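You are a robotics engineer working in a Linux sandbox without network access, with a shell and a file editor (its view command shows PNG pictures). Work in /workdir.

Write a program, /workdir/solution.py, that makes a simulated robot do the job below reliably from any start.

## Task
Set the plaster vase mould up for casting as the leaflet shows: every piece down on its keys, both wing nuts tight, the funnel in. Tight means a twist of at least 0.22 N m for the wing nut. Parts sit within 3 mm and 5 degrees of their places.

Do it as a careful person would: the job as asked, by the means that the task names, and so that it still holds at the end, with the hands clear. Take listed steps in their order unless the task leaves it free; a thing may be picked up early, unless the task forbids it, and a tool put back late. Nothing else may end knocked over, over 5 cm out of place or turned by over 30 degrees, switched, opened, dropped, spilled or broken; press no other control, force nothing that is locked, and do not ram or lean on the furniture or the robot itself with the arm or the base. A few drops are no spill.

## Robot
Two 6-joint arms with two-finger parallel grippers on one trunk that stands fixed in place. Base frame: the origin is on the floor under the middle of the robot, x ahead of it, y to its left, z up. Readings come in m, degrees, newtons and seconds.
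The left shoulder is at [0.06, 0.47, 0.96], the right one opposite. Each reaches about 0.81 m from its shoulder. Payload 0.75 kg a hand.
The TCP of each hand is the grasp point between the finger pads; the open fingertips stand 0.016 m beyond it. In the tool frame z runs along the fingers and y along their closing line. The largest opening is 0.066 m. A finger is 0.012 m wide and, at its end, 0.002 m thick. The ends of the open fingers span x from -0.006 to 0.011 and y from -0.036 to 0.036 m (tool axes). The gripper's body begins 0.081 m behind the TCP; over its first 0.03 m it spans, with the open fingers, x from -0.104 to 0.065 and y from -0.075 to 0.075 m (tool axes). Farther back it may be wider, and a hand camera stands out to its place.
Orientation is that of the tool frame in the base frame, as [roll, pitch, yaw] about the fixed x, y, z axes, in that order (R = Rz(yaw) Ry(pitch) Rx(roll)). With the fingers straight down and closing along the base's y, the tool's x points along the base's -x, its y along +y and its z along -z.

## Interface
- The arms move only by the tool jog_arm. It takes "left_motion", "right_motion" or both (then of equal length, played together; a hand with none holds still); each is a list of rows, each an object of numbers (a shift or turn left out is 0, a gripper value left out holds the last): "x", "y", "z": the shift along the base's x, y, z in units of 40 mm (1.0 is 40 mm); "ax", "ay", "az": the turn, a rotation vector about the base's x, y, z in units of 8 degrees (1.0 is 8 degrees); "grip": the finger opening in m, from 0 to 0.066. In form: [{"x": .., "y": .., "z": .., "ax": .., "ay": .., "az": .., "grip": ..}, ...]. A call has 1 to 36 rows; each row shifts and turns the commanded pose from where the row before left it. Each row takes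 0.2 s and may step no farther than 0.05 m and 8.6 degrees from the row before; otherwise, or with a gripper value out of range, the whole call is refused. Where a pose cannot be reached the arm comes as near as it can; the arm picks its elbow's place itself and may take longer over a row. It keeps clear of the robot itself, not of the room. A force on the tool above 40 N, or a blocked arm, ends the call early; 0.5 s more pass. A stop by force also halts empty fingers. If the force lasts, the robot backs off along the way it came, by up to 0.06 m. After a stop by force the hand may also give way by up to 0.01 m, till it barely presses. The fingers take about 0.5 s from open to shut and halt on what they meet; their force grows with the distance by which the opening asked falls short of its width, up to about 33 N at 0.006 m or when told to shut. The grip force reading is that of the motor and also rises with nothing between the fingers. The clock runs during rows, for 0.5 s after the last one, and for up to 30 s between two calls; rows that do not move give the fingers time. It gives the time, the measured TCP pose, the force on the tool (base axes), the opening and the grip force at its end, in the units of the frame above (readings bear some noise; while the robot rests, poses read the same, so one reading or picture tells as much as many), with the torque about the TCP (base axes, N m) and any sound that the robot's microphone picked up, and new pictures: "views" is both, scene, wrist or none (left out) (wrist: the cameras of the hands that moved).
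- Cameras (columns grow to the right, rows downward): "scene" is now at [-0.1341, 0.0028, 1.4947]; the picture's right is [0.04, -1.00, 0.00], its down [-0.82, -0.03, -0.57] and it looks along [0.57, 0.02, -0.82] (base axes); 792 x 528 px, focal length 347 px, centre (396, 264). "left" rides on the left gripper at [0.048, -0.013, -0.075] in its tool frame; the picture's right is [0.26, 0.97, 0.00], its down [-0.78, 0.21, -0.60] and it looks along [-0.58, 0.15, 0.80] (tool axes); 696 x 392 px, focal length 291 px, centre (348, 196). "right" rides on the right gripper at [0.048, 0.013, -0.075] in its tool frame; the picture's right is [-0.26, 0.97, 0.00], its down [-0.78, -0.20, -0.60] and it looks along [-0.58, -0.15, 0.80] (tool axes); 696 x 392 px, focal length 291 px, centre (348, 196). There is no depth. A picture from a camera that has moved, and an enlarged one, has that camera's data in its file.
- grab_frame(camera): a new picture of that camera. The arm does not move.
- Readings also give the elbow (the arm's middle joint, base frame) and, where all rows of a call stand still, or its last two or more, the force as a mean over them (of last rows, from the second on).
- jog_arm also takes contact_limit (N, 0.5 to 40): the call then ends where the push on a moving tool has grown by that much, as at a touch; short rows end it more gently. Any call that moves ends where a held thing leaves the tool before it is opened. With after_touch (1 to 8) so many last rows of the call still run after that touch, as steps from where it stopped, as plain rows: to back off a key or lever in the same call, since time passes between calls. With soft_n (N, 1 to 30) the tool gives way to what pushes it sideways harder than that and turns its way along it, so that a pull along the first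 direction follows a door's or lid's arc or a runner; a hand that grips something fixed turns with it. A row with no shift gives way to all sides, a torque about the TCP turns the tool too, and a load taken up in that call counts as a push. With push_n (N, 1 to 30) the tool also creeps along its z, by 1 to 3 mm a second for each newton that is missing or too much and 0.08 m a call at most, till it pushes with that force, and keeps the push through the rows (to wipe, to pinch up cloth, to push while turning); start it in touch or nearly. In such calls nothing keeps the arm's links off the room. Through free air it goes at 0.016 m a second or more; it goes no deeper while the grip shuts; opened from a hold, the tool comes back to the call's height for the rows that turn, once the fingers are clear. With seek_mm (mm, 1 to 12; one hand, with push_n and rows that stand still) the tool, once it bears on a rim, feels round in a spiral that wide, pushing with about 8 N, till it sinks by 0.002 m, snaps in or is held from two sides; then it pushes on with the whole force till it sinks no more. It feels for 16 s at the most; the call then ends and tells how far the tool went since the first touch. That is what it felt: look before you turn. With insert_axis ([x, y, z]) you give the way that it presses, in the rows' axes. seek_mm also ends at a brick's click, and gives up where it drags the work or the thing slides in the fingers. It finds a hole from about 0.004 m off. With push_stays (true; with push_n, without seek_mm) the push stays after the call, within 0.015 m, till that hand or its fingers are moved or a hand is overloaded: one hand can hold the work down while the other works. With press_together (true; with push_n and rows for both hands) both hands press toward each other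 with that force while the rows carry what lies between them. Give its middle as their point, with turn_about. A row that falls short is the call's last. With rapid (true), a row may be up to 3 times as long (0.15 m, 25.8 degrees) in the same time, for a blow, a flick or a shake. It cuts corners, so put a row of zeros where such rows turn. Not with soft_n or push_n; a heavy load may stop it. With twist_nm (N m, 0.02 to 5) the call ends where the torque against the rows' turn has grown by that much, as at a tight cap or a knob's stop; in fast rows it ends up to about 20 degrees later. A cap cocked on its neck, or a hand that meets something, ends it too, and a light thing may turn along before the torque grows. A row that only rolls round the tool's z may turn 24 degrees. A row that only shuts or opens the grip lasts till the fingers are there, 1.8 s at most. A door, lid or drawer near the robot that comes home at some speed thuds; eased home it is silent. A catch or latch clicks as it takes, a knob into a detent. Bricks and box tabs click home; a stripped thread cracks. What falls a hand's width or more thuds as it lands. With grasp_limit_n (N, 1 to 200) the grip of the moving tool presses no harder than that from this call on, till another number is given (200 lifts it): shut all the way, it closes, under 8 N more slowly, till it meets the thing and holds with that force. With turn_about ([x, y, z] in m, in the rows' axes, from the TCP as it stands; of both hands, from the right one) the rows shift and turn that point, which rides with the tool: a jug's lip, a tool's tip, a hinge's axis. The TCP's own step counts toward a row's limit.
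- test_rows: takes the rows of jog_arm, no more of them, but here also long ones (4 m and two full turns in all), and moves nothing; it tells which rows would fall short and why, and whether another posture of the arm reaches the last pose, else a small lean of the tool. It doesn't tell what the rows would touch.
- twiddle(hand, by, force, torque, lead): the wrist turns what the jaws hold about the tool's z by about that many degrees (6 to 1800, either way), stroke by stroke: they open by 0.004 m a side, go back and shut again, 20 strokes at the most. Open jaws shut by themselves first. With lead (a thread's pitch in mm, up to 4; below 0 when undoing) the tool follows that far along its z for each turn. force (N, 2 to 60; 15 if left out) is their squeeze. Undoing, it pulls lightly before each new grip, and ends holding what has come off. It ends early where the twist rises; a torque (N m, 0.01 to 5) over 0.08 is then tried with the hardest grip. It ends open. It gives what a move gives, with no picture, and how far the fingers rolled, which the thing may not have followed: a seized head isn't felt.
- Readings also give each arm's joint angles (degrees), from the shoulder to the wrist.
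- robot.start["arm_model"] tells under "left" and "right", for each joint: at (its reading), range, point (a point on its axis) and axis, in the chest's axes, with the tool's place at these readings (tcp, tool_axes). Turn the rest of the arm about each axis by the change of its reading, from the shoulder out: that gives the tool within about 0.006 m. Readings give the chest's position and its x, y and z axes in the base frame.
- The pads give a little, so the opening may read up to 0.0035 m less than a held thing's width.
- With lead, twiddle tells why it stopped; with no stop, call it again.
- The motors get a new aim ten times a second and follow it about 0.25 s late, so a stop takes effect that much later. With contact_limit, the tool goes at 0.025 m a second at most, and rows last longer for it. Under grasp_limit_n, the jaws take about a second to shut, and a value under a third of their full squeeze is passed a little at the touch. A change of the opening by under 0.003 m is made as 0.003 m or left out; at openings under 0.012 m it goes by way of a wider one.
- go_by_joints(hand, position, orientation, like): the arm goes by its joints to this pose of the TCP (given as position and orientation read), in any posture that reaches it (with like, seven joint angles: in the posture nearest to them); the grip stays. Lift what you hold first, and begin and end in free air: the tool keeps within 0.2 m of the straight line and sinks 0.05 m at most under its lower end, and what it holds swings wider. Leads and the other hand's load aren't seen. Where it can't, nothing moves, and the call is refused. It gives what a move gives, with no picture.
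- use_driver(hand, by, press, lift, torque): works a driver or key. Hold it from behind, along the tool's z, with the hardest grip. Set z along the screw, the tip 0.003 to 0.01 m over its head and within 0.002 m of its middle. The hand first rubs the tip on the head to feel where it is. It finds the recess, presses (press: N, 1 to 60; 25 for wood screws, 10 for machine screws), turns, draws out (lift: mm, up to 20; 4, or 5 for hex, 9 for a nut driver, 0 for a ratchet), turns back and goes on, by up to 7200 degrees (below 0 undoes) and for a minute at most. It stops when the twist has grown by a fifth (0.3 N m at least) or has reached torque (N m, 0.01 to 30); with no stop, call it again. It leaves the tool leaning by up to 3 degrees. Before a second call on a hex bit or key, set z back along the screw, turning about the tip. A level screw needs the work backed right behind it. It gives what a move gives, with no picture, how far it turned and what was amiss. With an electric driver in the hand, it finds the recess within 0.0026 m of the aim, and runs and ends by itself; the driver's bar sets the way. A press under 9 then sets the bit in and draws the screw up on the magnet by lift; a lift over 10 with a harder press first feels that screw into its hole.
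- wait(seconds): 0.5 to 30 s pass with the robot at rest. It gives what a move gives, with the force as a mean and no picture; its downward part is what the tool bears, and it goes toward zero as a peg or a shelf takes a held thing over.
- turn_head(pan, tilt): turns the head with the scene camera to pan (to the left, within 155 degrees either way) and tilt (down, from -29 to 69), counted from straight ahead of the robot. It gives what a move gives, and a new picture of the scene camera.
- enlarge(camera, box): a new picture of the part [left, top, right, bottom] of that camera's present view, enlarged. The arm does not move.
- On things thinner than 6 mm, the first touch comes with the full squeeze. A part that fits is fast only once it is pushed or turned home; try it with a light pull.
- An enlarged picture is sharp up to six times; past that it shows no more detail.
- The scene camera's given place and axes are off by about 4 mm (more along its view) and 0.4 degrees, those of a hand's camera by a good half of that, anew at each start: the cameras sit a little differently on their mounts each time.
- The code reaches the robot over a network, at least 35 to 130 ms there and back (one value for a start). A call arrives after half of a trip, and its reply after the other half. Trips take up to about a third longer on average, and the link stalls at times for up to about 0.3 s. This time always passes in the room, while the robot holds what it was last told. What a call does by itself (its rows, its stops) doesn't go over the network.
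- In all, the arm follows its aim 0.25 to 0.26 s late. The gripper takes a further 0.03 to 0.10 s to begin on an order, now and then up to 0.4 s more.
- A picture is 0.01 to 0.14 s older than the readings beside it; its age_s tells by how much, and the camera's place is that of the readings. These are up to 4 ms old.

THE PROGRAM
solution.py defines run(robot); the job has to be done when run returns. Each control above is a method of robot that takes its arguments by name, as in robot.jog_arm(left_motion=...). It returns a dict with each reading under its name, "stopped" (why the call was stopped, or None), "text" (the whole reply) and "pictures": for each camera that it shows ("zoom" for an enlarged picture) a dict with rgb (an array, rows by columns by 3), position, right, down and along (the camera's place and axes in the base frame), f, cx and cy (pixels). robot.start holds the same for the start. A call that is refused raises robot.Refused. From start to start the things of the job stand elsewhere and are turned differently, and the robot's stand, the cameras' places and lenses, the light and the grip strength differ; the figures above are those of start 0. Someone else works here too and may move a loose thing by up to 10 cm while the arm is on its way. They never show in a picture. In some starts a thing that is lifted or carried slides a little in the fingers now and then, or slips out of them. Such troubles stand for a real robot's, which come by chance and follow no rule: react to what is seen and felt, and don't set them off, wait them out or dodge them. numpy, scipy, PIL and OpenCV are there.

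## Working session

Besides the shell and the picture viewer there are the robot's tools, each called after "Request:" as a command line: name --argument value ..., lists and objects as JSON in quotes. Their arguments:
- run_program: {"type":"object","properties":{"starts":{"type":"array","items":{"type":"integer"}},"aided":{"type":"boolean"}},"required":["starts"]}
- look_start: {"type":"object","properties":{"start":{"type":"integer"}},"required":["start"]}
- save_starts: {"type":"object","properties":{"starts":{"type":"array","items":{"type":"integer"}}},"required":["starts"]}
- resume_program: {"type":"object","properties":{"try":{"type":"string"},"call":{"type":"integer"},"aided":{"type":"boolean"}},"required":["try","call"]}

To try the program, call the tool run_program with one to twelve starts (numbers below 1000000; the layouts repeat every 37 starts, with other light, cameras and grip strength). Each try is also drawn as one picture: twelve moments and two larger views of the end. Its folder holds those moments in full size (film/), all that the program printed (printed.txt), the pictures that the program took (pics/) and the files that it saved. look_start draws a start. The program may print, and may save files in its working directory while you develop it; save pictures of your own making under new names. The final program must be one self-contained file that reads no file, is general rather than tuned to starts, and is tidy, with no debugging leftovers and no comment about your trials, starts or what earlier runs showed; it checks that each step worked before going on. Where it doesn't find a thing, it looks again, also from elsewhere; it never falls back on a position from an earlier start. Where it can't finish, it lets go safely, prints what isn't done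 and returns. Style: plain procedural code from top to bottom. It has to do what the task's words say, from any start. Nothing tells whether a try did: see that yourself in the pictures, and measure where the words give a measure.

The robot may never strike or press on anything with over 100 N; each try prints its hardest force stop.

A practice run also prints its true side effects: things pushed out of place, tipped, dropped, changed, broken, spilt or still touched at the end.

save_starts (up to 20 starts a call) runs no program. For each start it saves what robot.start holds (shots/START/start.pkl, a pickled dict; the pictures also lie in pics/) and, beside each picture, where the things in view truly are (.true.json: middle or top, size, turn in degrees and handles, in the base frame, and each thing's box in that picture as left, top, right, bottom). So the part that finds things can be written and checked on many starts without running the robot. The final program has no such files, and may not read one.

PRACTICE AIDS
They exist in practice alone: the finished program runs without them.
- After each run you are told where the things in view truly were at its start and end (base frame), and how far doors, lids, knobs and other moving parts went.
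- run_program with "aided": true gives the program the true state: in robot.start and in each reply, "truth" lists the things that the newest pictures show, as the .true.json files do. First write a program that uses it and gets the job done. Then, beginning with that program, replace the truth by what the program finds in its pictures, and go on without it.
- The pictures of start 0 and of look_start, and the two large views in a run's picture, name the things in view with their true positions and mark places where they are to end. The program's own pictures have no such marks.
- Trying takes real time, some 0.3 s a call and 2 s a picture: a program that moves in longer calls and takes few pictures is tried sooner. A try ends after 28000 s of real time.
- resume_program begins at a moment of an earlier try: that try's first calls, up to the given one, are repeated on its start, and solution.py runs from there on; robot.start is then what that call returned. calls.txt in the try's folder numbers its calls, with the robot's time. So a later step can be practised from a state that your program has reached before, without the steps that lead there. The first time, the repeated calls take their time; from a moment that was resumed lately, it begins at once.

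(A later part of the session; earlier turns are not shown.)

View /tmp/ends_0.png

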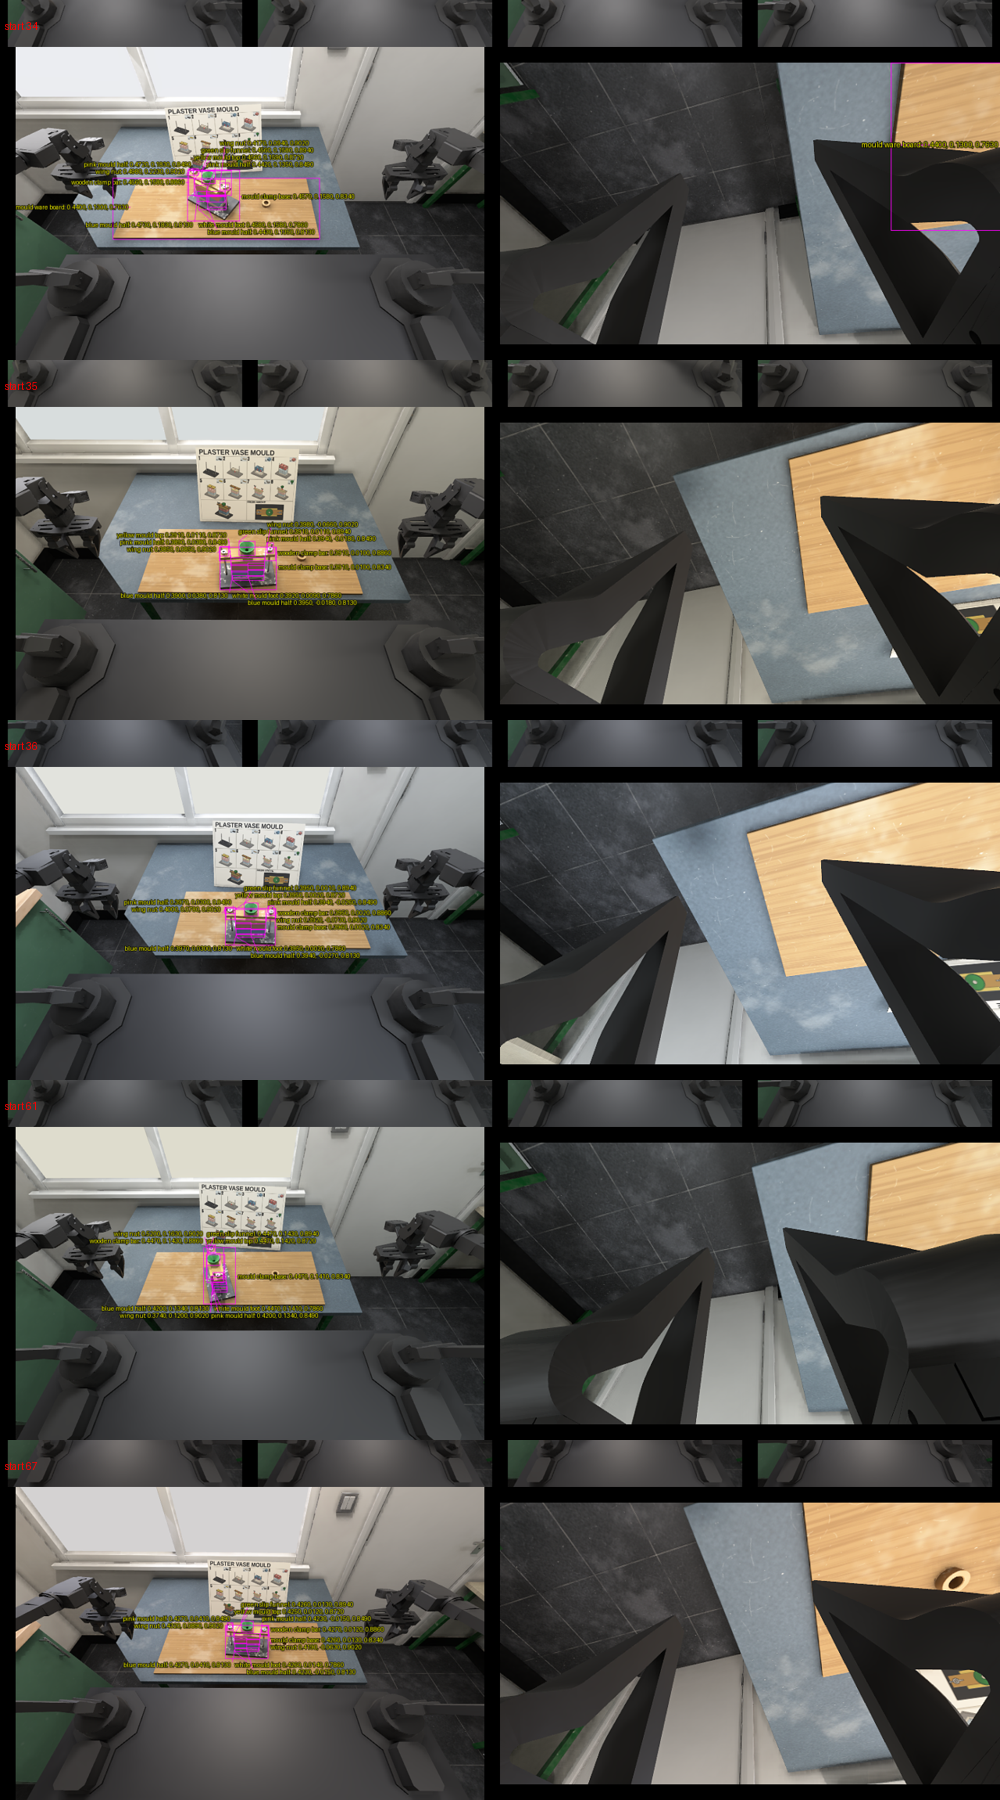

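View /tmp/ends_1.png

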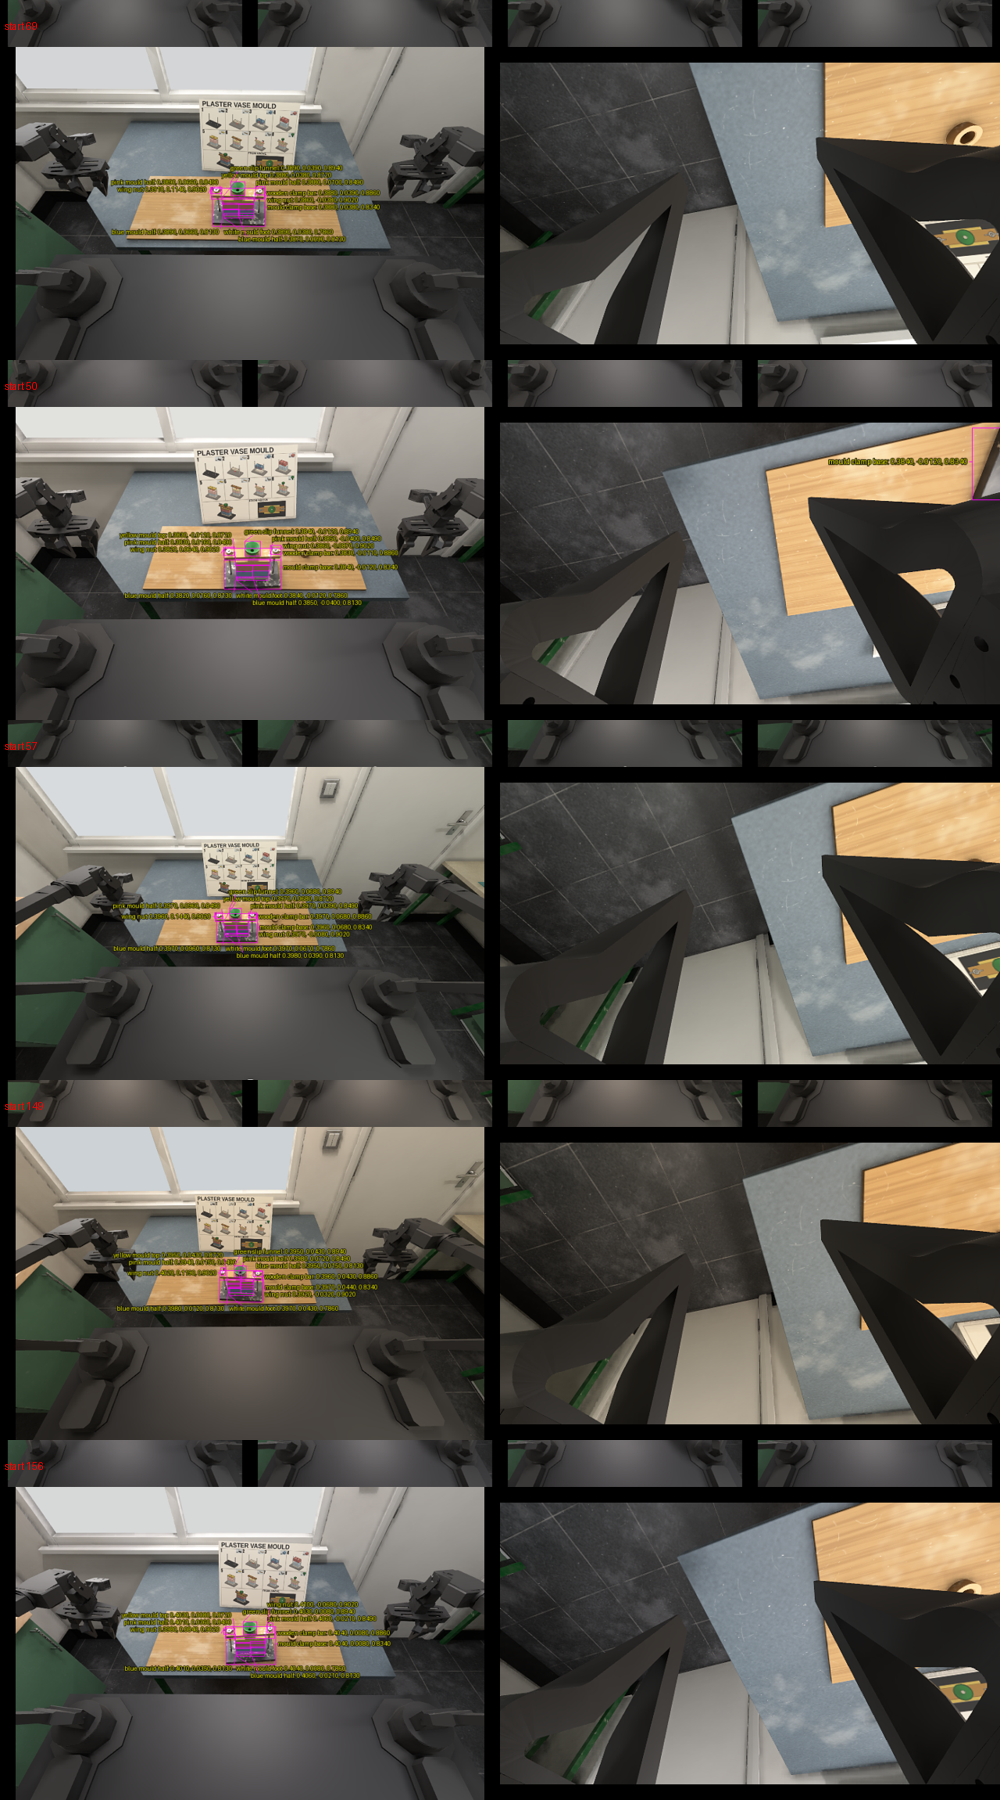

